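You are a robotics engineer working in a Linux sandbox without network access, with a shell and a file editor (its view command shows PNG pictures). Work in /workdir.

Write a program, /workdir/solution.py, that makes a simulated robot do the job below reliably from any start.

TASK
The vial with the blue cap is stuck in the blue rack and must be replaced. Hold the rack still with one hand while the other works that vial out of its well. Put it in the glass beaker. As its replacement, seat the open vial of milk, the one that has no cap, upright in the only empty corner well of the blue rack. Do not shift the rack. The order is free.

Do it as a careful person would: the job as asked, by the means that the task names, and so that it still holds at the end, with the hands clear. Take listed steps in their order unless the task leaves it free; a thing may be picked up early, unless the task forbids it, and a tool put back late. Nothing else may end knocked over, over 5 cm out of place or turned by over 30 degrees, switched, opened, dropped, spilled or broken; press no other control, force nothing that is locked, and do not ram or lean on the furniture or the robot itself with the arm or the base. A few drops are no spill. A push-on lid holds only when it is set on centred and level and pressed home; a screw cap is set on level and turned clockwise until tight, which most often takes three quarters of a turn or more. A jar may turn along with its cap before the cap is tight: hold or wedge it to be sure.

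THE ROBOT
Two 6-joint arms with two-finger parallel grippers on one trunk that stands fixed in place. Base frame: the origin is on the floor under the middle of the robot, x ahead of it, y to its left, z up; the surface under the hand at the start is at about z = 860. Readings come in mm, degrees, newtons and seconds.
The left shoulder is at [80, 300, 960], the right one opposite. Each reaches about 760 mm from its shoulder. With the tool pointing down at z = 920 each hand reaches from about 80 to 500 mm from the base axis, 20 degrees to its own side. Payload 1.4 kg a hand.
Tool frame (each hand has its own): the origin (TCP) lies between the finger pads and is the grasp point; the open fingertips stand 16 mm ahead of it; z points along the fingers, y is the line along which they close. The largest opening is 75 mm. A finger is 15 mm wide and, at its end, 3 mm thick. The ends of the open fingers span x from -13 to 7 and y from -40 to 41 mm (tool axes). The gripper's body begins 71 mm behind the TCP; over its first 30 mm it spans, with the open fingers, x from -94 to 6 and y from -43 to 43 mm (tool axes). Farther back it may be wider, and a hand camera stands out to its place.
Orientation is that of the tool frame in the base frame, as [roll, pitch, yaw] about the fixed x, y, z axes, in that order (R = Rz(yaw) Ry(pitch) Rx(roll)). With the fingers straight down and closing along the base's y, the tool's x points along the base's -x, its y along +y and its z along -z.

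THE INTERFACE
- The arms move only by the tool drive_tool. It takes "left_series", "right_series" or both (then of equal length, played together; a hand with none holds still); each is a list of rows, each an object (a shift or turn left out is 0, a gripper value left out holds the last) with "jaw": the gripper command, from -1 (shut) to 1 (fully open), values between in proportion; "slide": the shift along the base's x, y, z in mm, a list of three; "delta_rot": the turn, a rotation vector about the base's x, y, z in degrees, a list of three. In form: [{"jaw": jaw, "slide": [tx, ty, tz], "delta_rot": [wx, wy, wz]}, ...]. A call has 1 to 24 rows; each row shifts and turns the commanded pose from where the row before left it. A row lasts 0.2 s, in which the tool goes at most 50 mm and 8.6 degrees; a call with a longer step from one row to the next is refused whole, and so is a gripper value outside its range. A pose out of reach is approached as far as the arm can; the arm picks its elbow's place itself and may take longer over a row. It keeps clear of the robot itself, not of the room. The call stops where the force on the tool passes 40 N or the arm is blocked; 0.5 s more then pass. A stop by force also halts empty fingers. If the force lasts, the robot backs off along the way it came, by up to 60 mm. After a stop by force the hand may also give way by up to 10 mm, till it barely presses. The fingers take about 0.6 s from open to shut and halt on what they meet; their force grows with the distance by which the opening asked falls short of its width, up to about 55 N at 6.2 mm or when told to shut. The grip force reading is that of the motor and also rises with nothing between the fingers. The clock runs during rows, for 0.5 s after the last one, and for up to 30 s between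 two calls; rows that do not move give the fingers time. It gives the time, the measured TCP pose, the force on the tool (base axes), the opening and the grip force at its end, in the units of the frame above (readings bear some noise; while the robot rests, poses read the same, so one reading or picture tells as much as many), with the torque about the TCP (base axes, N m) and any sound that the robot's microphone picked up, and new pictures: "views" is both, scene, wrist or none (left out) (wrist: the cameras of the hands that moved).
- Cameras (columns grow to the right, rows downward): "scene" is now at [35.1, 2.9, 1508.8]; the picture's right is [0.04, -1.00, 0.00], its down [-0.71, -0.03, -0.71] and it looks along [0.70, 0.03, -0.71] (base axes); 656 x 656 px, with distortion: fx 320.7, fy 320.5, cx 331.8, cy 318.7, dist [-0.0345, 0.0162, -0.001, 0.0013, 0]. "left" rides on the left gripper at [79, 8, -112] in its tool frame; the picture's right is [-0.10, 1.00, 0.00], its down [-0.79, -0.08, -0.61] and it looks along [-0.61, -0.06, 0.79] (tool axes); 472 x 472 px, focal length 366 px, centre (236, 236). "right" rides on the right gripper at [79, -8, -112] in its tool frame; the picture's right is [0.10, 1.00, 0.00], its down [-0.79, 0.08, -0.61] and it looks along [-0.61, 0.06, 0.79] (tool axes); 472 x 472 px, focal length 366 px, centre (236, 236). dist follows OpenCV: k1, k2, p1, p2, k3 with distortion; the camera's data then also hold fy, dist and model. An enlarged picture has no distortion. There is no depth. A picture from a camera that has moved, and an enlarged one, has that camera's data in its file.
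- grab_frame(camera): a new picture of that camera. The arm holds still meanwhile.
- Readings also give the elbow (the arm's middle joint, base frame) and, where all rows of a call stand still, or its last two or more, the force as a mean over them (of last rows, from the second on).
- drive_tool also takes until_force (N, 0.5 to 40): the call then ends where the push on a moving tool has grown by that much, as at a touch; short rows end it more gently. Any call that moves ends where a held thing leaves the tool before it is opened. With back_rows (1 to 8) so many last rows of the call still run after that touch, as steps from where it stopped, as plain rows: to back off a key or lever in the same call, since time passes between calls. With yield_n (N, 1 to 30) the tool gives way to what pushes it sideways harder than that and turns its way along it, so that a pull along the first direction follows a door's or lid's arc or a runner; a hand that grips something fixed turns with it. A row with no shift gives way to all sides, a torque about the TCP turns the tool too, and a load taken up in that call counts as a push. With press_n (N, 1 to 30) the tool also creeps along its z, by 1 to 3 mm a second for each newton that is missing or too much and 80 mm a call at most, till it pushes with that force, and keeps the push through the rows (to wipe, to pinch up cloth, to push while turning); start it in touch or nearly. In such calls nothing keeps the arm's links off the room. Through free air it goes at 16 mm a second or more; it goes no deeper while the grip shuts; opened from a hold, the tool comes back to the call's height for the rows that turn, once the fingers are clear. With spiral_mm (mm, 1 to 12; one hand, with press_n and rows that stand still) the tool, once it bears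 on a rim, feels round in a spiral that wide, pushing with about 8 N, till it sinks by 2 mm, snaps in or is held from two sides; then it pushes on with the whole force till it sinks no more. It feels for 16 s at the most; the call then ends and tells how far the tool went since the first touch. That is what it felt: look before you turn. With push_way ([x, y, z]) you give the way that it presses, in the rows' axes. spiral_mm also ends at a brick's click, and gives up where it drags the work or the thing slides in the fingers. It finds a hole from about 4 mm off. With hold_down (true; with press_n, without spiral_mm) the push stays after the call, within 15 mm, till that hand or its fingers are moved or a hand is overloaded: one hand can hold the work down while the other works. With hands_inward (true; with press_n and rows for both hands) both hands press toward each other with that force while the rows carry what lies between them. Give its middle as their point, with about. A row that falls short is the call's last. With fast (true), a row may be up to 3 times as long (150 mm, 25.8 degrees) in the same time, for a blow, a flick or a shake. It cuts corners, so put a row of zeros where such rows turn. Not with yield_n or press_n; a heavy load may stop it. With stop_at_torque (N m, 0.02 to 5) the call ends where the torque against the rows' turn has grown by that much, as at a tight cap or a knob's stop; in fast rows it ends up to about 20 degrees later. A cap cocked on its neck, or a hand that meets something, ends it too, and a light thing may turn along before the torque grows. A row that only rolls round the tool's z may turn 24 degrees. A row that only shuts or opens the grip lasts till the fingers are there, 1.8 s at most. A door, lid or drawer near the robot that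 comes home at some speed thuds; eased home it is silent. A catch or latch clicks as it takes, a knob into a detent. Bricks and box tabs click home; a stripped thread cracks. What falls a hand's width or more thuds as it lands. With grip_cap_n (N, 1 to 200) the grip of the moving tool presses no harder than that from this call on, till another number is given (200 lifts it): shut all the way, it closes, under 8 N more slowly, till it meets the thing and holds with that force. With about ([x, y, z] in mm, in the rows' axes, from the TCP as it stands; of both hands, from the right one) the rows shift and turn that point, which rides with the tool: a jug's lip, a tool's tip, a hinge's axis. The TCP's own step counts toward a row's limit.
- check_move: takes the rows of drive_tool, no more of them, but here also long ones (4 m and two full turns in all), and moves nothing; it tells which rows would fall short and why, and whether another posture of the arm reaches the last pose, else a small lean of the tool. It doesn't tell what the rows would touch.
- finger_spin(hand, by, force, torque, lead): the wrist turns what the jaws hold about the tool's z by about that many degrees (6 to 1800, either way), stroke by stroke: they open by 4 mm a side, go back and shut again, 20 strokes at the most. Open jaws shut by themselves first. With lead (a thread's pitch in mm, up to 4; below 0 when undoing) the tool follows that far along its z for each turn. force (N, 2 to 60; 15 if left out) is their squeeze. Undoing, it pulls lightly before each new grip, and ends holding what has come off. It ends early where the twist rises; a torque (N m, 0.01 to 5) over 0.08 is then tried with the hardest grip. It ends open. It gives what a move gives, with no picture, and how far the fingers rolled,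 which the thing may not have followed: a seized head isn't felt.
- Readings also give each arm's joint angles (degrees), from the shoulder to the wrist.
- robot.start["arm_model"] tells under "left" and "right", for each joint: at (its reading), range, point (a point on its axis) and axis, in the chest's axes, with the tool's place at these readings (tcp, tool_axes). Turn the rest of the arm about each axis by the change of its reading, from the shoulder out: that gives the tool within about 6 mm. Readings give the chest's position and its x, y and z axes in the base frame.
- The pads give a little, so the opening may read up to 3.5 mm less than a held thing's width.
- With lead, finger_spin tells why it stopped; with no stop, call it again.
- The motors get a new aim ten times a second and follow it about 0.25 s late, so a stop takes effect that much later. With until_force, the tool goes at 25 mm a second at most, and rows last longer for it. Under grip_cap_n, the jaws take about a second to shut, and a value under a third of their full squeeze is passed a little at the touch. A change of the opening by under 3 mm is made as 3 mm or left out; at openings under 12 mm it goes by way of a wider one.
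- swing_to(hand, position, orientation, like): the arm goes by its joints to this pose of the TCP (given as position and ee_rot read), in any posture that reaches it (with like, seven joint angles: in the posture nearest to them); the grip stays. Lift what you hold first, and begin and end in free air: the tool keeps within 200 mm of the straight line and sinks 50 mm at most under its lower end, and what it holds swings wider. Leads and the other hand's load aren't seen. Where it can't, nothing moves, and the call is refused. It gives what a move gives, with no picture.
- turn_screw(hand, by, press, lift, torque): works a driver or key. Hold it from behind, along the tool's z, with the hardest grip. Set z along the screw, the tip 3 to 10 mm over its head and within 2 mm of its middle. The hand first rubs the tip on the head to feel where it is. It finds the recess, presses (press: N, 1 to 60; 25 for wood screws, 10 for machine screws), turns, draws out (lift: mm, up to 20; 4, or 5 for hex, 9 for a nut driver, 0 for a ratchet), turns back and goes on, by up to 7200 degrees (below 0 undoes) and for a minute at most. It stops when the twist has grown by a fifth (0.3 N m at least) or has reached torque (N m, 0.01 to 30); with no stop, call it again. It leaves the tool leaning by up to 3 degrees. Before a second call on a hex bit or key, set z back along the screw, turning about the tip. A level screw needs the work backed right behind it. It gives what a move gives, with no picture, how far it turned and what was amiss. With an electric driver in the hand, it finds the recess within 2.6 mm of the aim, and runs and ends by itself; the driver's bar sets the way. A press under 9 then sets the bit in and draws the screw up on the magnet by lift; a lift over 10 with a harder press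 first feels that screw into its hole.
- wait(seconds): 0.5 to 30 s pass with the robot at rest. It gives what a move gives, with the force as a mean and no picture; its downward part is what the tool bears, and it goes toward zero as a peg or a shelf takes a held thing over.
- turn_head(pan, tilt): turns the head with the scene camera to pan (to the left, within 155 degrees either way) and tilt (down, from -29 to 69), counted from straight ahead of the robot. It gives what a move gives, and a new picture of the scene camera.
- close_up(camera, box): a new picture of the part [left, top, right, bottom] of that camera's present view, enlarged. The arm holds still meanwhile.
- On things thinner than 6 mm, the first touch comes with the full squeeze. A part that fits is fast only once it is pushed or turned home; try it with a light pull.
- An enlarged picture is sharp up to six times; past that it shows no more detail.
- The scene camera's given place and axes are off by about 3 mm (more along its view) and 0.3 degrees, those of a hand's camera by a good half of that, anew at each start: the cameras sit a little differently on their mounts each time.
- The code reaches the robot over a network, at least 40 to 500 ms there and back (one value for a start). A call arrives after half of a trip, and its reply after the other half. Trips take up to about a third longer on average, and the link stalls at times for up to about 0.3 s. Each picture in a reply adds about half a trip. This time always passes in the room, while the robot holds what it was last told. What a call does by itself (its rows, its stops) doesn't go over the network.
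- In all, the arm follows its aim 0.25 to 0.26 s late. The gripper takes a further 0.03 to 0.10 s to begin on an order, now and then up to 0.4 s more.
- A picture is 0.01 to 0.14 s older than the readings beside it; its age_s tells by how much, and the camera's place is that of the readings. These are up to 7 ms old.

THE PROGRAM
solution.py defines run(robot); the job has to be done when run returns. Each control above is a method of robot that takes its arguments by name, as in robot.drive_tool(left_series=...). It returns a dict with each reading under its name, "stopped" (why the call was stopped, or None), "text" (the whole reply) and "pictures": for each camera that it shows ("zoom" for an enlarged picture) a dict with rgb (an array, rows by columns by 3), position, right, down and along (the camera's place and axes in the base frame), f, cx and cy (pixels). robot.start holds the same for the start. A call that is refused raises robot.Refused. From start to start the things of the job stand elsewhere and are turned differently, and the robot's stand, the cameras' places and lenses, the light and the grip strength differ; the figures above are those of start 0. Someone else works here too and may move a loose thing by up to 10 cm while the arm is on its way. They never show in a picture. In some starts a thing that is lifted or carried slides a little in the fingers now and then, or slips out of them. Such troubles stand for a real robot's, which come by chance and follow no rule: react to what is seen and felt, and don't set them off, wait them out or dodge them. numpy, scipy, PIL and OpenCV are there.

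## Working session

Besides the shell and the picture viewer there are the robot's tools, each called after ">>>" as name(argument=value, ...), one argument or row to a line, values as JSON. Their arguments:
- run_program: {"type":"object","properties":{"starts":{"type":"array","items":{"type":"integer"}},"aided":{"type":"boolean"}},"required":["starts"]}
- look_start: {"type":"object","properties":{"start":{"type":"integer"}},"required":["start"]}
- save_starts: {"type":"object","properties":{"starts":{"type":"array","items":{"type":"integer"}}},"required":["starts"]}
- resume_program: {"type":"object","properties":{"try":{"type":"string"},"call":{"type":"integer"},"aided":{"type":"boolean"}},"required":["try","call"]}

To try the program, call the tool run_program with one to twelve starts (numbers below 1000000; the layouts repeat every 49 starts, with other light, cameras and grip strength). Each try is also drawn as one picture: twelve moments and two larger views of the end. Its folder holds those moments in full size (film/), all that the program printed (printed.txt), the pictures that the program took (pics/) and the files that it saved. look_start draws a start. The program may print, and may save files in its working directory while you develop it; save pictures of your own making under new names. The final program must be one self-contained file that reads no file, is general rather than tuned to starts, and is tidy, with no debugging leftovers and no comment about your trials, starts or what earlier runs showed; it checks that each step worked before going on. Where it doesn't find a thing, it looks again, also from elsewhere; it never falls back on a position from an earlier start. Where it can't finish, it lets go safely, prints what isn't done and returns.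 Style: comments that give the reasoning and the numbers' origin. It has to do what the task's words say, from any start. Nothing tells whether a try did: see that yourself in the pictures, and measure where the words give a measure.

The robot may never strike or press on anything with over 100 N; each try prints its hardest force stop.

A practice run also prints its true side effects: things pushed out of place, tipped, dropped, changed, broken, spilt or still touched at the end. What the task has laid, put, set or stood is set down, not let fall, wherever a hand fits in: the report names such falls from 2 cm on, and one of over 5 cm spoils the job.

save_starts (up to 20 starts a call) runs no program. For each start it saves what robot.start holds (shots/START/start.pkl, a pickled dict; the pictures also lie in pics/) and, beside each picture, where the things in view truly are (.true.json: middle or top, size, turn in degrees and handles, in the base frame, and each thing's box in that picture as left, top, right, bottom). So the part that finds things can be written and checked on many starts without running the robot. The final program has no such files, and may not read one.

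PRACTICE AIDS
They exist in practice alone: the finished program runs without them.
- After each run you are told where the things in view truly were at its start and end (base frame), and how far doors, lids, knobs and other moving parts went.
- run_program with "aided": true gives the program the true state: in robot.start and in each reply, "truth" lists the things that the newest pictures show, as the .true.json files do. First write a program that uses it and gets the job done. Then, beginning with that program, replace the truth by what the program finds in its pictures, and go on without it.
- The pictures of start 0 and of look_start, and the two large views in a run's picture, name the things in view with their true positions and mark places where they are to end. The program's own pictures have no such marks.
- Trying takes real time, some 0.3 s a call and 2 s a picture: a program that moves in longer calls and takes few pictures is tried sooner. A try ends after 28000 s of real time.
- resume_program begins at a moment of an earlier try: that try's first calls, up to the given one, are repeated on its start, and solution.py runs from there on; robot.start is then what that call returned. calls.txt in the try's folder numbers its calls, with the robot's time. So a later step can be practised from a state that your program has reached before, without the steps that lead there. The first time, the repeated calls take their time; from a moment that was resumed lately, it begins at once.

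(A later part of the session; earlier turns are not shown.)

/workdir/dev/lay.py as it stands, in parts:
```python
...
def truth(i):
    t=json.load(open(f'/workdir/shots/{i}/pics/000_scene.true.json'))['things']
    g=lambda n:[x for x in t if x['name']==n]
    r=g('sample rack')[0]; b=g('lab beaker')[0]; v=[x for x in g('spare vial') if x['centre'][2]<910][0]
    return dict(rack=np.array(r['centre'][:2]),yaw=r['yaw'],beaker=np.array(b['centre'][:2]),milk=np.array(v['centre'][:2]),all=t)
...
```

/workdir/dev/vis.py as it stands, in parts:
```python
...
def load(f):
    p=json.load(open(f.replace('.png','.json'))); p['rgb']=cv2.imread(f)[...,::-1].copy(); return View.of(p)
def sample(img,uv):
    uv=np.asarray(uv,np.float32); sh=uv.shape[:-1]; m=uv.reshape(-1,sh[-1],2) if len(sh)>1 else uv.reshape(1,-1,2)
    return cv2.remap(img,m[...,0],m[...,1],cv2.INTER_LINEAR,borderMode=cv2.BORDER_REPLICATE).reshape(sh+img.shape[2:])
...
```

```bash
cd /workdir; cat dev/vis.py; cat dev/base.py; cat solution.py; cat dev/cat.py
```

```text
import numpy as np, cv2, json
from scipy.spatial.transform import Rotation as Rot
BENCH=860.;TOP=941.;PITCH=46.;HALF=np.array([193.,98.]);WELL_R=19.;CHAM=1.5
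CAP_R=21.;CAP_LO=951.;CAP_HI=965.;VIAL_R=17.5
WELLS=np.array([[(i-3.5)*PITCH,(j-1.5)*PITCH] for i in range(8) for j in range(4)])
def rotz(a): return Rot.from_euler('z',a,degrees=True).as_matrix()
def rotv(w): return Rot.from_rotvec(w,degrees=True).as_matrix()
class View:
    def __init__(s,rgb,pos,R,f,c): s.rgb,s.pos,s.R,s.f,s.c=rgb,np.array(pos,float),R,f,np.array(c,float)
    @staticmethod
    def of(p):
        R=Rot.from_matrix(np.array([p['right'],p['down'],p['along']]).T).as_matrix()
        return View(p['rgb'],p['position'],R,p['f'],(p['cx']-0.5,p['cy']-0.5))
    def moved(s,R,t): return View(s.rgb,R@s.pos+t,R@s.R,s.f,s.c)
    def px(s,P):
        q=(np.asarray(P)-s.pos)@s.R; return s.c+s.f*q[...,:2]/np.maximum(q[...,2:],1.0)
    def rays(s,uv):
        q=(np.asarray(uv,float)-s.c)/s.f; return np.concatenate([q,np.ones_like(q[...,:1])],-1)@s.R.T
    def on_plane(s,uv,z):
        d=s.rays(uv); return s.pos+d*((z-s.pos[2])/d[...,2:])
def load(f):
    p=json.load(open(f.replace('.png','.json'))); p['rgb']=cv2.imread(f)[...,::-1].copy(); return View.of(p)
def sample(img,uv):
    uv=np.asarray(uv,np.float32); sh=uv.shape[:-1]; m=uv.reshape(-1,sh[-1],2) if len(sh)>1 else uv.reshape(1,-1,2)
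    return cv2.remap(img,m[...,0],m[...,1],cv2.INTER_LINEAR,borderMode=cv2.BORDER_REPLICATE).reshape(sh+img.shape[2:])
def blueness(rgb):
    c=cv2.GaussianBlur(rgb.astype(np.float32),(0,0),0.8)
    return (c[...,2]-np.maximum(c[...,0],c[...,1]))/(c[...,2]+12)
def hits_cap(o,d,xy,lo=TOP,hi=CAP_HI,r=CAP_R):
    dz=np.where(np.abs(d[...,2])<1e-6,1e-6,d[...,2]); t0=(lo-o[2])/dz;t1=(hi-o[2])/dz
    a,b=np.maximum(np.minimum(t0,t1),0),np.maximum(t0,t1); e=xy-o[:2]
    t=np.clip((d[...,:2]@e)/((d[...,:2]**2).sum(-1)+1e-9),a,np.maximum(a,b))
    return (b>0)&(((t[...,None]*d[...,:2]-e)**2).sum(-1)<r*r)
def render(v,uv,occ):
    """classes 0 other,1 blue,2 hole,3 white; v in rack frame"""
    d=v.rays(uv);o=v.pos; dd=np.where(np.abs(d)<1e-6,1e-6,d)
    t0=(np.r_[-HALF,BENCH+15]-o)/dd;t1=(np.r_[HALF,TOP]-o)/dd
    body=(np.minimum(t0,t1).max(-1)<np.maximum(t0,t1).min(-1))&(np.maximum(t0,t1).min(-1)>0)
    p=o[:2]+d[...,:2]*t1[...,2:]
    hole=(t1[...,2]>0)&(np.abs(p)<[4*PITCH,2*PITCH]).all(-1)&(((p%PITCH-PITCH/2)**2).sum(-1)<(WELL_R+0.5)**2)
    c=np.where(hole,2,body.astype(int))
    for k in sorted(np.nonzero(occ)[0],key=lambda k:-np.linalg.norm(WELLS[k]-o[:2])):
        c[hits_cap(o,d,WELLS[k])]=3 if occ[k]==1 else 1
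    return c
def well_edges(v,occ):
    a=np.arange(24)*np.pi/12; n=np.c_[np.cos(a),np.sin(a)]
    C=np.repeat(WELLS[occ==0],24,0);N=np.tile(n,((occ==0).sum(),1))
    P=np.c_[C+WELL_R*N,np.full(len(C),TOP-CHAM)]
    d=v.pos-P; hidden=(d[:,:2]*N).sum(1)>d[:,2]
    P[hidden]+=CHAM*np.c_[N,np.ones(len(N))][hidden]
    T=np.c_[-N[:,1],N[:,0],0*N[:,0]]
    ok=((P-v.pos)@v.R[:,2]>25)
    for k in np.nonzero(occ)[0]: ok&=~hits_cap(v.pos,P-v.pos,WELLS[k],r=CAP_R+2,hi=CAP_HI+1)
    uv=v.px(P);t=v.px(P+0.1*T)-uv;nn=np.c_[t[:,1],-t[:,0]];nn/=np.linalg.norm(nn,axis=1,keepdims=True)+1e-9
    ctr=v.px(np.c_[C,np.full(len(C),TOP)]); size=((uv-ctr)*nn).sum(1); nn*=np.sign(size)[:,None]
    ok&=((uv>3)&(uv<np.array(v.rgb.shape[1::-1])-4)).all(1)&(np.abs(size)>3)
    return P[ok],uv[ok],nn[ok]
def nudge(v,x,pivot):
    R=rotv(x[3:]); return v.moved(R,pivot-R@pivot+x[:3])
def refine(v0,x,occ,pivot,sig,reach=(10,6,4,3,2,2)):
    B=cv2.GaussianBlur(v0.rgb[...,2].astype(np.float32),(0,0),0.9);bl=blueness(v0.rgb)
    L=np.log(B+10)
    for rch in reach:
        v=nudge(v0,x,pivot);P,uv,n=well_edges(v,occ)
        if len(P)<10: return x,0,0,9
        s=np.arange(-rch-1.5,rch+1.6,0.5); q=uv[:,None]+s[None,:,None]*n[:,None]
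        pr=sample(L,q);b=sample(bl,q)
        g=(pr[:,4:]-pr[:,:-4])*(b[:,4:]>0.3)*(b[:,:-4]>0.15);ss=s[2:-2]
        k=np.clip(g.argmax(1),1,len(ss)-2);i=np.arange(len(k))
        g0,g1,g2=g[i,k-1],g[i,k],g[i,k+1]; ok=(g1>0.08)&(g1>=g0)&(g1>=g2)
        off=ss[k]+0.25*(g0-g2)/np.minimum(g0-2*g1+g2,-1e-6)
        tgt=(uv+off[:,None]*n)[ok];P,n=P[ok],n[ok]
        if len(P)<10: return x,0,0,9
        res=lambda x:((nudge(v0,x,pivot).px(P)-tgt)*n).sum(1)
        for it in range(3):
            r=res(x);J=np.array([(res(x+e*0.01)-r)/0.01 for e in np.eye(6)]).T
            w=1/(1+(r/(0.25*rch))**2)/(0.5*rch)**2
            H=J.T@(J*w[:,None])+np.diag(1/sig**2); x=x-np.linalg.solve(H,J.T@(w*r)+x/sig**2)
    r=res(x); return x,(np.abs(r)<1).sum(),len(ok),np.median(np.abs(r))
def classes(rgb):
    bl=blueness(rgb)>0.3; c=cv2.GaussianBlur(rgb.astype(np.float32),(0,0),1.0)
    lvl=np.percentile(c[...,2][bl],85) if bl.any() else 100
    local=cv2.dilate(np.where(bl,c[...,2],0).astype(np.float32),np.ones((41,41),np.uint8))
    dark=bl&(c[...,2]<0.62*local)
    return bl,dark
def draw(v,occ,name=None,k=2):
    im=cv2.resize(v.rgb[...,::-1],None,fx=k,fy=k,interpolation=cv2.INTER_CUBIC).copy()
    P,uv,n=well_edges(v,occ)
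    for p in uv: cv2.circle(im,tuple(np.round((p+0.5)*k-0.5).astype(int).tolist()),1,(0,255,0),-1)
    a=np.arange(36)*np.pi/18
    pts=[np.c_[WELLS[j]+CAP_R*np.c_[np.cos(a),np.sin(a)],np.full(36,z)] for j in np.nonzero(occ)[0] for z in (CAP_HI,CAP_LO)]
    s=np.linspace(-1,1,80)
    for z in (TOP,BENCH):
      for sg in(-1,1): pts+=[np.c_[s*HALF[0],0*s+sg*HALF[1],0*s+z],np.c_[0*s+sg*HALF[0],s*HALF[1],0*s+z]]
    P=np.vstack(pts);P=P[(P-v.pos)@v.R[:,2]>20]
    for p in v.px(P):
        if abs(p).max()<5000: cv2.circle(im,tuple(np.round((p+0.5)*k-0.5).astype(int).tolist()),1,(0,0,255),-1)
    if name: cv2.imwrite(name,im)
    return im
OCC=np.zeros(32,int);OCC[3::4]=1;OCC[0]=1;OCC[16]=2
def to_rack(v,xy,yaw):
    R=rotz(yaw).T; return v.moved(R,-R@np.r_[xy,0])
def coarse(v,occ,k=4,pad=18):
    bl,dark=classes(v.rgb);h,w=bl.shape
    sm=lambda m:cv2.resize(m.astype(np.float32),(w//k,h//k),interpolation=cv2.INTER_AREA)
    hand=(v.rgb.max(-1)<70)&~bl
    A,D,O=sm(bl&~dark),sm(dark),sm(~bl&~hand)
    g=(np.arange(-pad,w//k+pad)+0.5)*k-0.5; uv=np.stack(np.meshgrid(g,g),-1)
    out=[]
    for roll in(-4,0,4):
        vv=View(v.rgb,v.pos,v.R@rotz(roll),v.f,v.c); c=render(vv,uv,occ)
        T=lambda m,I:cv2.matchTemplate(m.astype(np.float32),I,cv2.TM_CCORR)
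        S=T(c==1,A-0.5*D-O)+T(c==2,D-A-0.5*O)+T((c==0)|(c==3),-A-D+0*O)
        pk=np.argwhere((S==cv2.dilate(S,np.ones((5,5)))))
        for i,j in pk:
            sh=(np.array([j,i])-pad)*k/v.f
            out.append((S[i,j],vv.R@rotv(np.degrees([-sh[1],sh[0],0]))@v.R.T))
    out.sort(key=lambda o:-o[0]); return out
def fit(v,occ,pivot,sig=np.array([8,8,8,4,4,4.]),n=4):
    best=None
    for sc,R in coarse(v,occ)[:n]:
        x=np.r_[R@(pivot-v.pos)-(pivot-v.pos),Rot.from_matrix(R).as_rotvec(degrees=True)]
        x,good,tot,med=refine(v,x,occ,pivot,sig,reach=(14,10,7,4,3,2,2))
        if best is None or good>best[1]: best=(x,good,tot,med,sc)
    return best
import numpy as np, pickle, sys
from scipy.spatial.transform import Rotation as Rot
sys.path.insert(0,'/workdir/dev')
from kin import *
np.set_printoptions(precision=1,suppress=True,linewidth=200)
class B:
    def __init__(s,robot):
        s.robot=robot; s.r=robot.start; s.log=[]
    def pose(s,h):
        return np.array(s.r[h+'_position']),Rot.from_euler('xyz',s.r[h+'_ee_rot'],degrees=True).as_matrix()
    def call(s,name,**kw):
        r=getattr(s.robot,name)(**kw)
        if 'left_position' in r: s.r=r
        s.log.append((name,kw,r)); return r
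    def show(s,h,tag=''):
        r=s.r; print('%5.1f'%r['time'],h[0],tag,r[h+'_position'],r[h+'_ee_rot'],'F',r[h+'_ft_force'],'M',r[h+'_moment'],'gap',r[h+'_finger_gap'],r[h+'_grasp_force'],r['stopped'] or '')
    def rel(s,h,d=(0,0,0),w=(0,0,0),step=40,jaw=None,n=None,**kw):
        d=np.array(d,float);w=np.array(w,float)
        n=n or max(1,int(np.ceil(max(np.linalg.norm(d)/step,np.linalg.norm(w)/8))))
        rows=[{'slide':(d/n).tolist(),'delta_rot':(w/n).tolist()} for _ in range(n)]
        if jaw is not None: rows[0]['jaw']=jaw
        r=s.call('drive_tool',**{h+'_series':rows},**kw); s.show(h); return r
    def go(s,h,p,R,**kw):
        p0,R0=s.pose(h)
        q=ik(h,p,R)
        assert q is not None and abs(q[4])<88 and abs(q[6])<118,(p,q)
        return s.rel(h,np.array(p)-p0,Rot.from_matrix(R@R0.T).as_rotvec(degrees=True),**kw)
    def radial(s,h,p): return np.degrees(np.arctan2(p[1]-300*SIDE[h],p[0]-60))
    def up(s):
        for h in SIDE:
            p,R=s.pose(h)
            if p[2]<1000: s.rel(h,[0,0,100])
            s.go(h,[330,480*SIDE[h],1080],toolR(33*SIDE[h],30))
    def save(s,name='log.pkl'): pickle.dump(s.log,open(name,'wb'))

from vis import View,to_rack,fit,OCC,rotz,rotv,TOP
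class C(B):
    def __init__(s,robot):
        super().__init__(robot); s.e={h:np.zeros(6) for h in SIDE}
        t=[x for x in robot.start.get('truth',[]) if x['name']=='sample rack']
        s.rack=(t[0]['centre'][:2],t[0]['yaw']) if t else None; s.occ=OCC.copy()
    def rk(s,u,v,z): return rotz(s.rack[1])@[u,v,z]+np.r_[s.rack[0],0]
    def true(s,h):
        p,R=s.pose(h); return p+s.e[h][:3],rotv(s.e[h][3:])@R
    def look(s,h):
        r=s.r if h in s.r.get('pictures',{}) else s.call('grab_frame',camera=h)
        v=to_rack(View.of(r['pictures'][h]),*s.rack);p,R=s.pose(h);Rz=rotz(s.rack[1])
        x,good,tot,med,sc=fit(v,s.occ,Rz.T@(p-np.r_[s.rack[0],0]))
        e=np.r_[Rz@x[:3],Rz@x[3:]]
        if good>30: s.e[h]=e
        print('   look',h,e,good,tot,'true',s.true(h)[0])
    def to(s,h,p,R,n=1,tol=1.2,**kw):
        for i in range(n):
            s.go(h,np.array(p)-s.e[h][:3],rotv(-s.e[h][3:])@R,**kw)
            if np.linalg.norm(s.true(h)[0]-p)<tol: break
    def truth(s):
        for x in s.r.get('truth',[]):
            if x['name'] in('sample rack','spare vial','lab beaker'): print('      ',x['name'],x['centre'],x['yaw'],x['tilt'],end='')
        print()

class D(C):
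    """tracks the commanded pose"""
    def __init__(s,robot):
        super().__init__(robot); s.cmd={h:list(s.pose(h)) for h in SIDE}
    def show(s,h,tag=''):
        r=s.r;p,R=s.pose(h);qc=ik(h,*s.cmd[h]);q=np.array(r[h+'_joint angles'])
        print('%5.1f'%r['time'],h[0],tag,p,'err',p-s.cmd[h][0],'dq',np.round(np.delete(q-qc,2),1) if qc is not None else None,'F',r[h+'_ft_force'],'M',r[h+'_moment'],'gap',r[h+'_finger_gap'],r[h+'_grasp_force'],r['stopped'] or '')
    def rows(s,h,rows,tag='',**kw):
        for row in rows:
            s.cmd[h][0]=s.cmd[h][0]+row.get('slide',[0,0,0]); s.cmd[h][1]=rotv(row.get('delta_rot',[0,0,0]))@s.cmd[h][1]
        r=s.call('drive_tool',**{h+'_series':rows},**kw)
        if r['stopped']: s.cmd[h]=list(s.pose(h))
        s.show(h,tag); return r
    def rel(s,h,d=(0,0,0),w=(0,0,0),step=40,jaw=None,n=None,tail=0,**kw):
        d=np.array(d,float);w=np.array(w,float)
        n=n or max(1,int(np.ceil(max(np.linalg.norm(d)/step,np.linalg.norm(w)/8))))
        rows=[{'slide':(d/n).tolist(),'delta_rot':(w/n).tolist()} for _ in range(n)]+[{} for _ in range(tail)]
        if jaw is not None: rows[0]['jaw']=jaw
        return s.rows(h,rows,tag=str(d) if np.linalg.norm(d)<45 else '',**kw)
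    def go(s,h,p,R,**kw):
        p0,R0=s.cmd[h]; q=ik(h,p,R)
        assert q is not None and abs(q[4])<88 and abs(q[6])<118,(p,q)
        return s.rel(h,np.array(p)-p0,Rot.from_matrix(R@R0.T).as_rotvec(degrees=True),**kw)
    def to(s,h,p,R,n=1,tol=1.2,**kw):
        p=np.array(p,float)
        s.go(h,p-s.e[h][:3],rotv(-s.e[h][3:])@R,**kw)
        for i in range(n-1):
            d=p-s.true(h)[0]
            if np.linalg.norm(d)<tol: break
            kw.pop('step',None); s.rel(h,d*0.6,n=3,**kw)
import sys; sys.path.insert(0,'/workdir/dev')
from base import *
def run(robot):
    b=D(robot); 
    rows={}
    for h in SIDE:
        p,R=b.pose(h); up=np.array([0,0,max(0,985-p[2])]); d=np.array([300,480*SIDE[h],1080])-p-up
        w=Rot.from_matrix(toolR(37*SIDE[h],30)@R.T).as_rotvec(degrees=True)
        rows[h+'_series']=[{'slide':(up/3).tolist()}]*3+[{'slide':(d/8).tolist(),'delta_rot':(w/8).tolist()}]*8
    b.call('drive_tool',**rows)
    b.call('turn_head',pan=0,tilt=48)
    b.call('close_up',camera='scene',box=[130,200,400,470])
    b.call('close_up',camera='scene',box=[290,215,520,445])
import sys,cv2,numpy as np
# usage: cat.py out ncols size files...
out,n,S=sys.argv[1],int(sys.argv[2]),int(sys.argv[3])
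ims=[]
for f in sys.argv[4:]:
    im=cv2.imread(f); k=S/max(im.shape[:2]); im=cv2.resize(im,None,fx=k,fy=k,interpolation=cv2.INTER_AREA if k<1 else cv2.INTER_CUBIC)
    c=np.zeros((S,S,3),np.uint8); c[:im.shape[0],:im.shape[1]]=im[:S,:S]
    cv2.putText(c,'/'.join(f.split('/')[-3:]).replace('pics/','').replace('.png',''),(4,16),0,0.5,(0,255,255),1); ims.append(c)
while len(ims)%n: ims.append(ims[0]*0)
cv2.imwrite(out,np.vstack([np.hstack(ims[k:k+n]) for k in range(0,len(ims),n)]))
```

```bash
cd /workdir; ls runs/012_start0/pics; python dev/cat.py dev/a.png 3 600 runs/012_start{0,3,11}/pics/002_scene.png runs/012_start{0,3,11}/pics/003*.png runs/012_start{0,3,11}/pics/004*.png 2>&1 | tail -3; cat runs/012_start0/pics/00[234]*.json
```

```text
000_left.json
000_left.png
000_right.json
000_right.png
000_scene.json
000_scene.png
002_scene.json
002_scene.png
003_zoom.json
003_zoom.png
004_zoom.json
004_zoom.png
{"position": [32.9, -0.1, 1505.0], "right": [-0.0014, -1.0, 0.0], "down": [-0.7423, 0.001, -0.67], "along": [0.67, -0.0009, -0.7423], "f": 320.7, "cx": 331.8, "cy": 318.7, "fy": 320.5, "dist": [-0.0345, 0.0162, -0.001, 0.0013, 0], "model": "radial", "age_s": 0.046}{"position": [32.9, -0.1, 1505.0], "right": [-0.0014, -1.0, 0.0], "down": [-0.7423, 0.001, -0.67], "along": [0.67, -0.0009, -0.7423], "f": 765.6, "cx": 491.7, "cy": 287.4, "age_s": 0.016}{"position": [32.9, -0.1, 1505.0], "right": [-0.0014, -1.0, 0.0], "down": [-0.7423, 0.001, -0.67], "along": [0.67, -0.0009, -0.7423], "f": 903.5, "cx": 119.0, "cy": 294.9, "age_s": 0.034}
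```

View /workdir/dev/a.png

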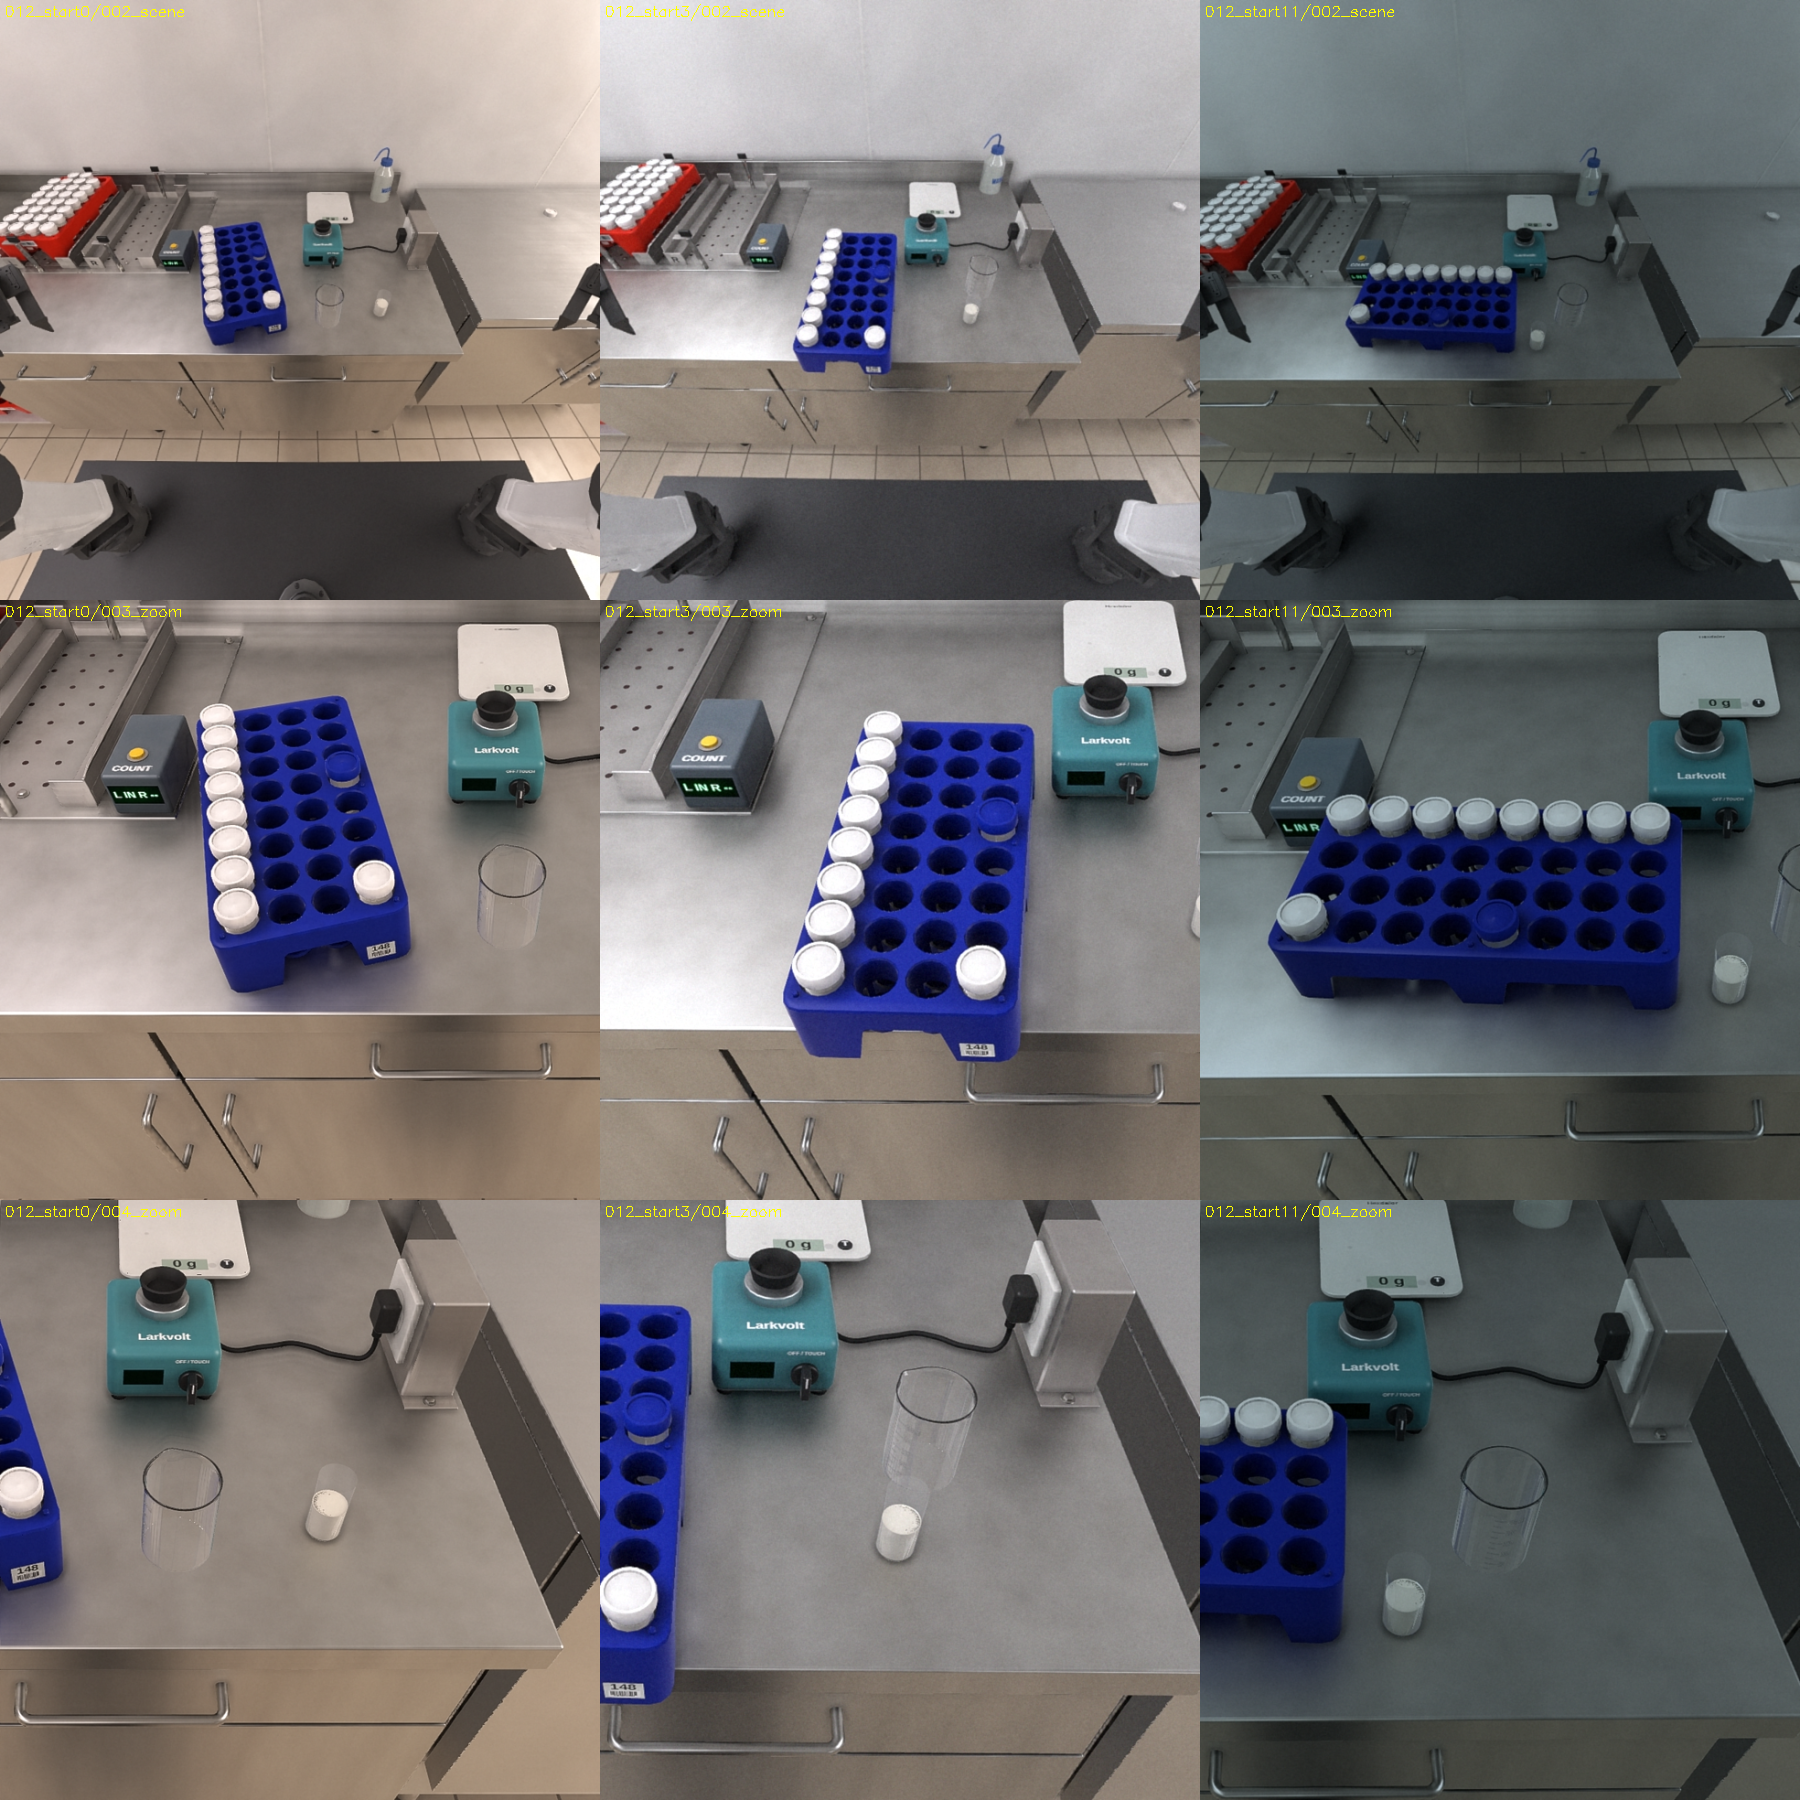

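```bash
cd /workdir; python dev/lay.py | head -48 | cut -c1-170
```

```text
 0 yaw   16 blue  675, 127 L 638 R 748 | corner  807, 165 L 759 R 880 | beaker  514, -64 L 581 R 511 | milk  530,-209 L 692 R 478 [[388.0, -13.0, 740.0]] [-1.0, 0.0, 0.0]
 1 yaw  108 blue  592, 253 L 534 R 767 | corner  549, 384 L 497 R 841 | beaker  594, -60 L 644 R 585 | milk  518,-238 L 706 R 462  
 2 yaw   -6 blue  662, 121 L 628 R 735 | corner  799, 107 L 764 R 844 | beaker  550,-121 L 646 R 521 | milk  459,-215 L 651 R 407 [[338.0, -13.0, 740.0]] [-1.0, 0.0, 0.0]
 3 yaw   -1 blue  585,  56 L 579 R 635 | corner  723,  54 L 707 R 752 | beaker  618,-194 L 745 R 567 | milk  520,-160 L 650 R 480  
 4 yaw -101 blue  453, 275 L 394 R 697 | corner  427, 140 L 400 R 573 | beaker  623, -88 L 683 R 601 | milk  539,-120 L 637 R 511  
 5 yaw  180 blue  688, 236 L 631 R 825 | corner  550, 236 L 494 R 726 | beaker  571,-247 L 748 R 513 | milk  507, -89 L 592 R 494 [[438.0, -63.0, 740.0]] [-1.0, 0.0, 0.0]
 6 yaw  170 blue  702, 196 L 650 R 812 | corner  566, 220 L 512 R 726 | beaker  600,-318 L 820 R 540 | milk  481,-144 L 611 R 448 [[438.0, -113.0, 740.0]] [-1.0, 0.0, 0.0
 7 yaw  -93 blue  486, 179 L 443 R 642 | corner  479,  41 L 492 R 541 | beaker  685,-290 L 859 R 625 | milk  583,-105 L 661 R 558 [[438.0, -63.0, 740.0]] [-1.0, 0.0, 0.0]
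 8 yaw  -25 blue  547, 155 L 508 R 667 | corner  672,  97 L 645 R 730 | beaker  619,-242 L 778 R 562 | milk  506, -92 L 593 R 492 [[388.0, -13.0, 740.0]] [-1.0, 0.0, 0.0]
 9 yaw  -73 blue  438, 164 L 402 R 599 | corner  479,  32 L 496 R 535 | beaker  457, -96 L 560 R 446 | milk  505,-285 L 735 R 445 [[338.0, -63.0, 740.0]] [-1.0, 0.0, 0.0]
10 yaw  180 blue  519, 229 L 464 R 700 | corner  381, 229 L 328 R 618 | beaker  527,-261 L 729 R 468 | milk  548, -54 L 602 R 546 [[388.0, -63.0, 740.0]] [-1.0, 0.0, 0.0]
11 yaw  -93 blue  455, 144 L 425 R 595 | corner  448,   6 L 486 R 495 | beaker  521,-163 L 653 R 480 | milk  439, -78 L 535 R 439  
12 yaw  103 blue  571, 187 L 523 R 706 | corner  540, 322 L 480 R 785 | beaker  600,-276 L 789 R 540 | milk  498,-108 L 598 R 478  
13 yaw   19 blue  629,  69 L 614 R 678 | corner  759, 114 L 723 R 813 | beaker  575,-257 L 758 R 516 | milk  429,-140 L 574 R 402 [[388.0, -63.0, 740.0]] [-1.0, 0.0, 0.0]
14 yaw  -10 blue  561, 124 L 531 R 656 | corner  697, 100 L 668 R 752 | beaker  601,-258 L 777 R 542 | milk  528,-128 L 634 R 498  
15 yaw   75 blue  655, 110 L 625 R 723 | corner  691, 243 L 633 R 833 | beaker  713,-282 L 874 R 653 | milk  517,-240 L 707 R 460  
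16 yaw   84 blue  673, 217 L 618 R 802 | corner  687, 354 L 629 R 906 | beaker  623,-111 L 697 R 593 | milk  466,-151 L 606 R 432  
17 yaw -169 blue  530, 249 L 472 R 723 | corner  394, 223 L 343 R 620 | beaker  640, -20 L 662 R 644 | milk  436, -10 L 487 R 474 [[388.0, -13.0, 740.0]] [-1.0, 0.0, 0.0]
18 yaw  113 blue  573, 193 L 524 R 711 | corner  519, 320 L 460 R 771 | beaker  592,-164 L 705 R 549 | milk  451,-327 L 738 R 391  
19 yaw   94 blue  620, 184 L 571 R 740 | corner  610, 322 L 551 R 831 | beaker  593,-159 L 703 R 551 | milk  473,-174 L 628 R 431  
20 yaw  -89 blue  500, 144 L 466 R 625 | corner  502,   6 L 531 R 538 | beaker  625,-255 L 791 R 566 | milk  525,-174 L 664 R 481 [[388.0, -113.0, 740.0]] [-1.0, 0.0, 0.0
21 yaw -104 blue  455, 152 L 422 R 600 | corner  422,  18 L 458 R 482 | beaker  570,-124 L 663 R 539 | milk  515,-307 L 758 R 455 [[388.0, -113.0, 740.0]] [-1.0, 0.0, 0.0
22 yaw  103 blue  617, 288 L 557 R 810 | corner  586, 423 L 540 R 894 | beaker  634,-181 L 748 R 586 | milk  432, -59 L 516 R 443  
23 yaw  151 blue  592, 196 L 542 R 727 | corner  471, 263 L 413 R 697 | beaker  724,-312 L 903 R 664 | milk  595,-134 L 688 R 560 [[388.0, -113.0, 740.0]] [-1.0, 0.0, 0.0
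24 yaw   96 blue  654, 284 L 594 R 833 | corner  639, 421 L 592 R 925 | beaker  640,-191 L 759 R 590 | milk  551,-298 L 773 R 491 [[438.0, -63.0, 740.0]] [-1.0, 0.0, 0.0]
25 yaw   89 blue  673, 114 L 640 R 740 | corner  675, 252 L 617 R 827 | beaker  652,-223 L 789 R 596 | milk  555,-259 L 746 R 496  
26 yaw   78 blue  622, 206 L 570 R 756 | corner  650, 341 L 592 R 871 | beaker  515,-195 L 672 R 466 | milk  633,-149 L 727 R 592  
27 yaw   76 blue  552, 249 L 495 R 738 | corner  585, 383 L 532 R 862 | beaker  503, -89 L 589 R 490 | milk  470,-222 L 663 R 417  
28 yaw -169 blue  548, 174 L 504 R 680 | corner  412, 148 L 384 R 570 | beaker  615,-292 L 811 R 555 | milk  545,-139 L 654 R 511 [[388.0, -113.0, 740.0]] [-1.0, 0.0, 0.0
29 yaw   86 blue  573, 152 L 534 R 684 | corner  583, 289 L 523 R 788 | beaker  526,-279 L 743 R 466 | milk  556,-193 L 699 R 507  
30 yaw  -88 blue  469, 278 L 410 R 709 | corner  474, 140 L 444 R 605 | beaker  606,-143 L 703 R 568 | milk  489,-129 L 606 R 461  
31 yaw  179 blue  593, 246 L 535 R 763 | corner  455, 248 L 398 R 676 | beaker  510,-154 L 639 R 473 | milk  410,-121 L 547 R 393 [[338.0, -63.0, 740.0]] [-1.0, 0.0, 0.0]
33 yaw  178 blue  605, 205 L 553 R 743 | corner  467, 210 L 417 R 653 | beaker  636,-260 L 803 R 577 | milk  528,-146 L 646 R 492 [[438.0, -113.0, 740.0]] [-1.0, 0.0, 0.0
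34 yaw  -81 blue  433, 125 L 412 R 566 | corner  455, -10 L 502 R 489 | beaker  535,-200 L 689 R 485 | milk  416,-262 L 665 R 358 [[388.0, -113.0, 740.0]] [-1.0, 0.0, 0.0
35 yaw  -67 blue  442, 166 L 404 R 603 | corner  496,  39 L 508 R 553 | beaker  519,-273 L 734 R 459 | milk  474, -71 L 555 R 473 [[338.0, -63.0, 740.0]] [-1.0, 0.0, 0.0]
36 yaw   91 blue  678, 197 L 627 R 793 | corner  676, 335 L 617 R 884 | beaker  661,-234 L 803 R 604 | milk  470,-332 L 753 R 411  
37 yaw  -98 blue  484, 134 L 455 R 607 | corner  465,  -1 L 505 R 503 | beaker  526,-297 L 757 R 466 | milk  594,-159 L 704 R 552 [[388.0, -113.0, 740.0]] [-1.0, 0.0, 0.0
38 yaw  -91 blue  470, 183 L 426 R 634 | corner  468,  45 L 481 R 534 | beaker  674, -58 L 710 R 659 | milk  558,-163 L 679 R 516  
39 yaw  -79 blue  563, 201 L 513 R 710 | corner  589,  65 L 579 R 643 | beaker  641, -62 L 684 R 627 | milk  499,-239 L 695 R 443  
40 yaw    2 blue  572,  56 L 567 R 624 | corner  710,  61 L 692 R 744 | beaker  720,-290 L 885 R 660 | milk  417,-145 L 570 R 389 [[388.0, -113.0, 740.0]] [-1.0, 0.0, 0.0
41 yaw -166 blue  611, 218 L 557 R 757 | corner  478, 185 L 433 R 640 | beaker  677,-232 L 814 R 620 | milk  440,-147 L 586 R 409 [[338.0, -63.0, 740.0]] [-1.0, 0.0, 0.0]
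42 yaw  174 blue  526, 159 L 487 R 654 | corner  389, 173 L 352 R 576 | beaker  589,-144 L 690 R 551 | milk  492,-175 L 642 R 449 [[338.0, -63.0, 740.0]] [-1.0, 0.0, 0.0]
43 yaw   88 blue  638, 117 L 606 R 713 | corner  643, 255 L 585 R 805 | beaker  698,-333 L 898 R 638 | milk  514,-208 L 681 R 463  
44 yaw  155 blue  581, 254 L 523 R 760 | corner  456, 312 L 396 R 729 | beaker  567,-246 L 745 R 509 | milk  437,-246 L 663 R 380 [[388.0, -63.0, 740.0]] [-1.0, 0.0, 0.0]
45 yaw -173 blue  574, 200 L 524 R 718 | corner  437, 183 L 395 R 613 | beaker  619,-288 L 811 R 559 | milk  611,-105 L 683 R 584 [[388.0, -63.0, 740.0]] [-1.0, 0.0, 0.0]
46 yaw   89 blue  620, 203 L 568 R 753 | corner  622, 341 L 564 R 853 | beaker  595,-249 L 766 R 537 | milk  630,-156 L 729 R 587  
47 yaw  176 blue  547, 182 L 501 R 686 | corner  410, 192 L 366 R 603 | beaker  583,-284 L 783 R 523 | milk  620,-168 L 729 R 575 [[388.0, -113.0, 740.0]] [-1.0, 0.0, 0.0
48 yaw   92 blue  572, 211 L 519 R 723 | corner  567, 349 L 509 R 824 | beaker  496,-177 L 646 R 453 | milk  528,-328 L 783 R 468  
```

```bash
cd /workdir; cat > dev/t4.py <<'E'
import sys,json,cv2,numpy as np,glob
sys.path.insert(0,'dev')
from vis import *
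import lay
ims=[]
for k in (0,1,3,4,6,9,11,17,24,25,28,30):
    f=f'runs/012_start{k}/pics/002_scene.png'; v=load(f); p=json.load(open(f.replace('png','json')))
    X,Y=np.meshgrid(np.arange(900,250,-2.),np.arange(600,-600,-2.),indexing='ij')
    P=np.stack([X,Y,0*X+860],-1); q=((P-v.pos)@v.R).reshape(-1,3)
    uv=cv2.projectPoints(q,np.zeros(3),np.zeros(3),np.array([[p['f'],0,p['cx']-.5],[0,p['fy'],p['cy']-.5],[0,0,1]]),np.array(p['dist'],float))[0].reshape(X.shape+(2,))
    im=sample(v.rgb,uv); L=np.log(cv2.GaussianBlur(im.astype(np.float32).mean(-1),(0,0),1.2)+5)
    g=np.hypot(*np.gradient(L)); prof=np.median(np.gradient(L,axis=0)[:,100:420],1)
    pk=[(int(X[i,0]),round(float(prof[i]),3)) for i in range(1,len(prof)-1) if abs(prof[i])>0.012 and abs(prof[i])>=abs(prof[i-1:i+2]).max() and X[i,0]<520]
    L_=lay.truth(k); c=[x for x in L_['all'] if 'mixer' in x['name']][0]['centre']
    print(k,c,pk[:4])
    o=im[...,::-1].copy(); o[g>0.02]=(0,0,255); ims.append(o)
cv2.imwrite('dev/a.png',np.vstack([np.hstack(ims[i:i+3]) for i in range(0,12,3)]))
E
python dev/t4.py
```

```text
0 [698.0, -90.0, 896.0] [(402, -0.09), (336, -0.059), (332, 0.041)]Traceback (most recent call last):
  File "/workdir/dev/t4.py", line 14, in <module>
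    L_=lay.truth(k); c=[x for x in L_['all'] if 'mixer' in x['name']][0]['centre']
                       ~~~~~~~~~~~~~~~~~~~~~~~~~~~~~~~~~~~~~~~~~~~~~~^^^
IndexError: list index out of range
```

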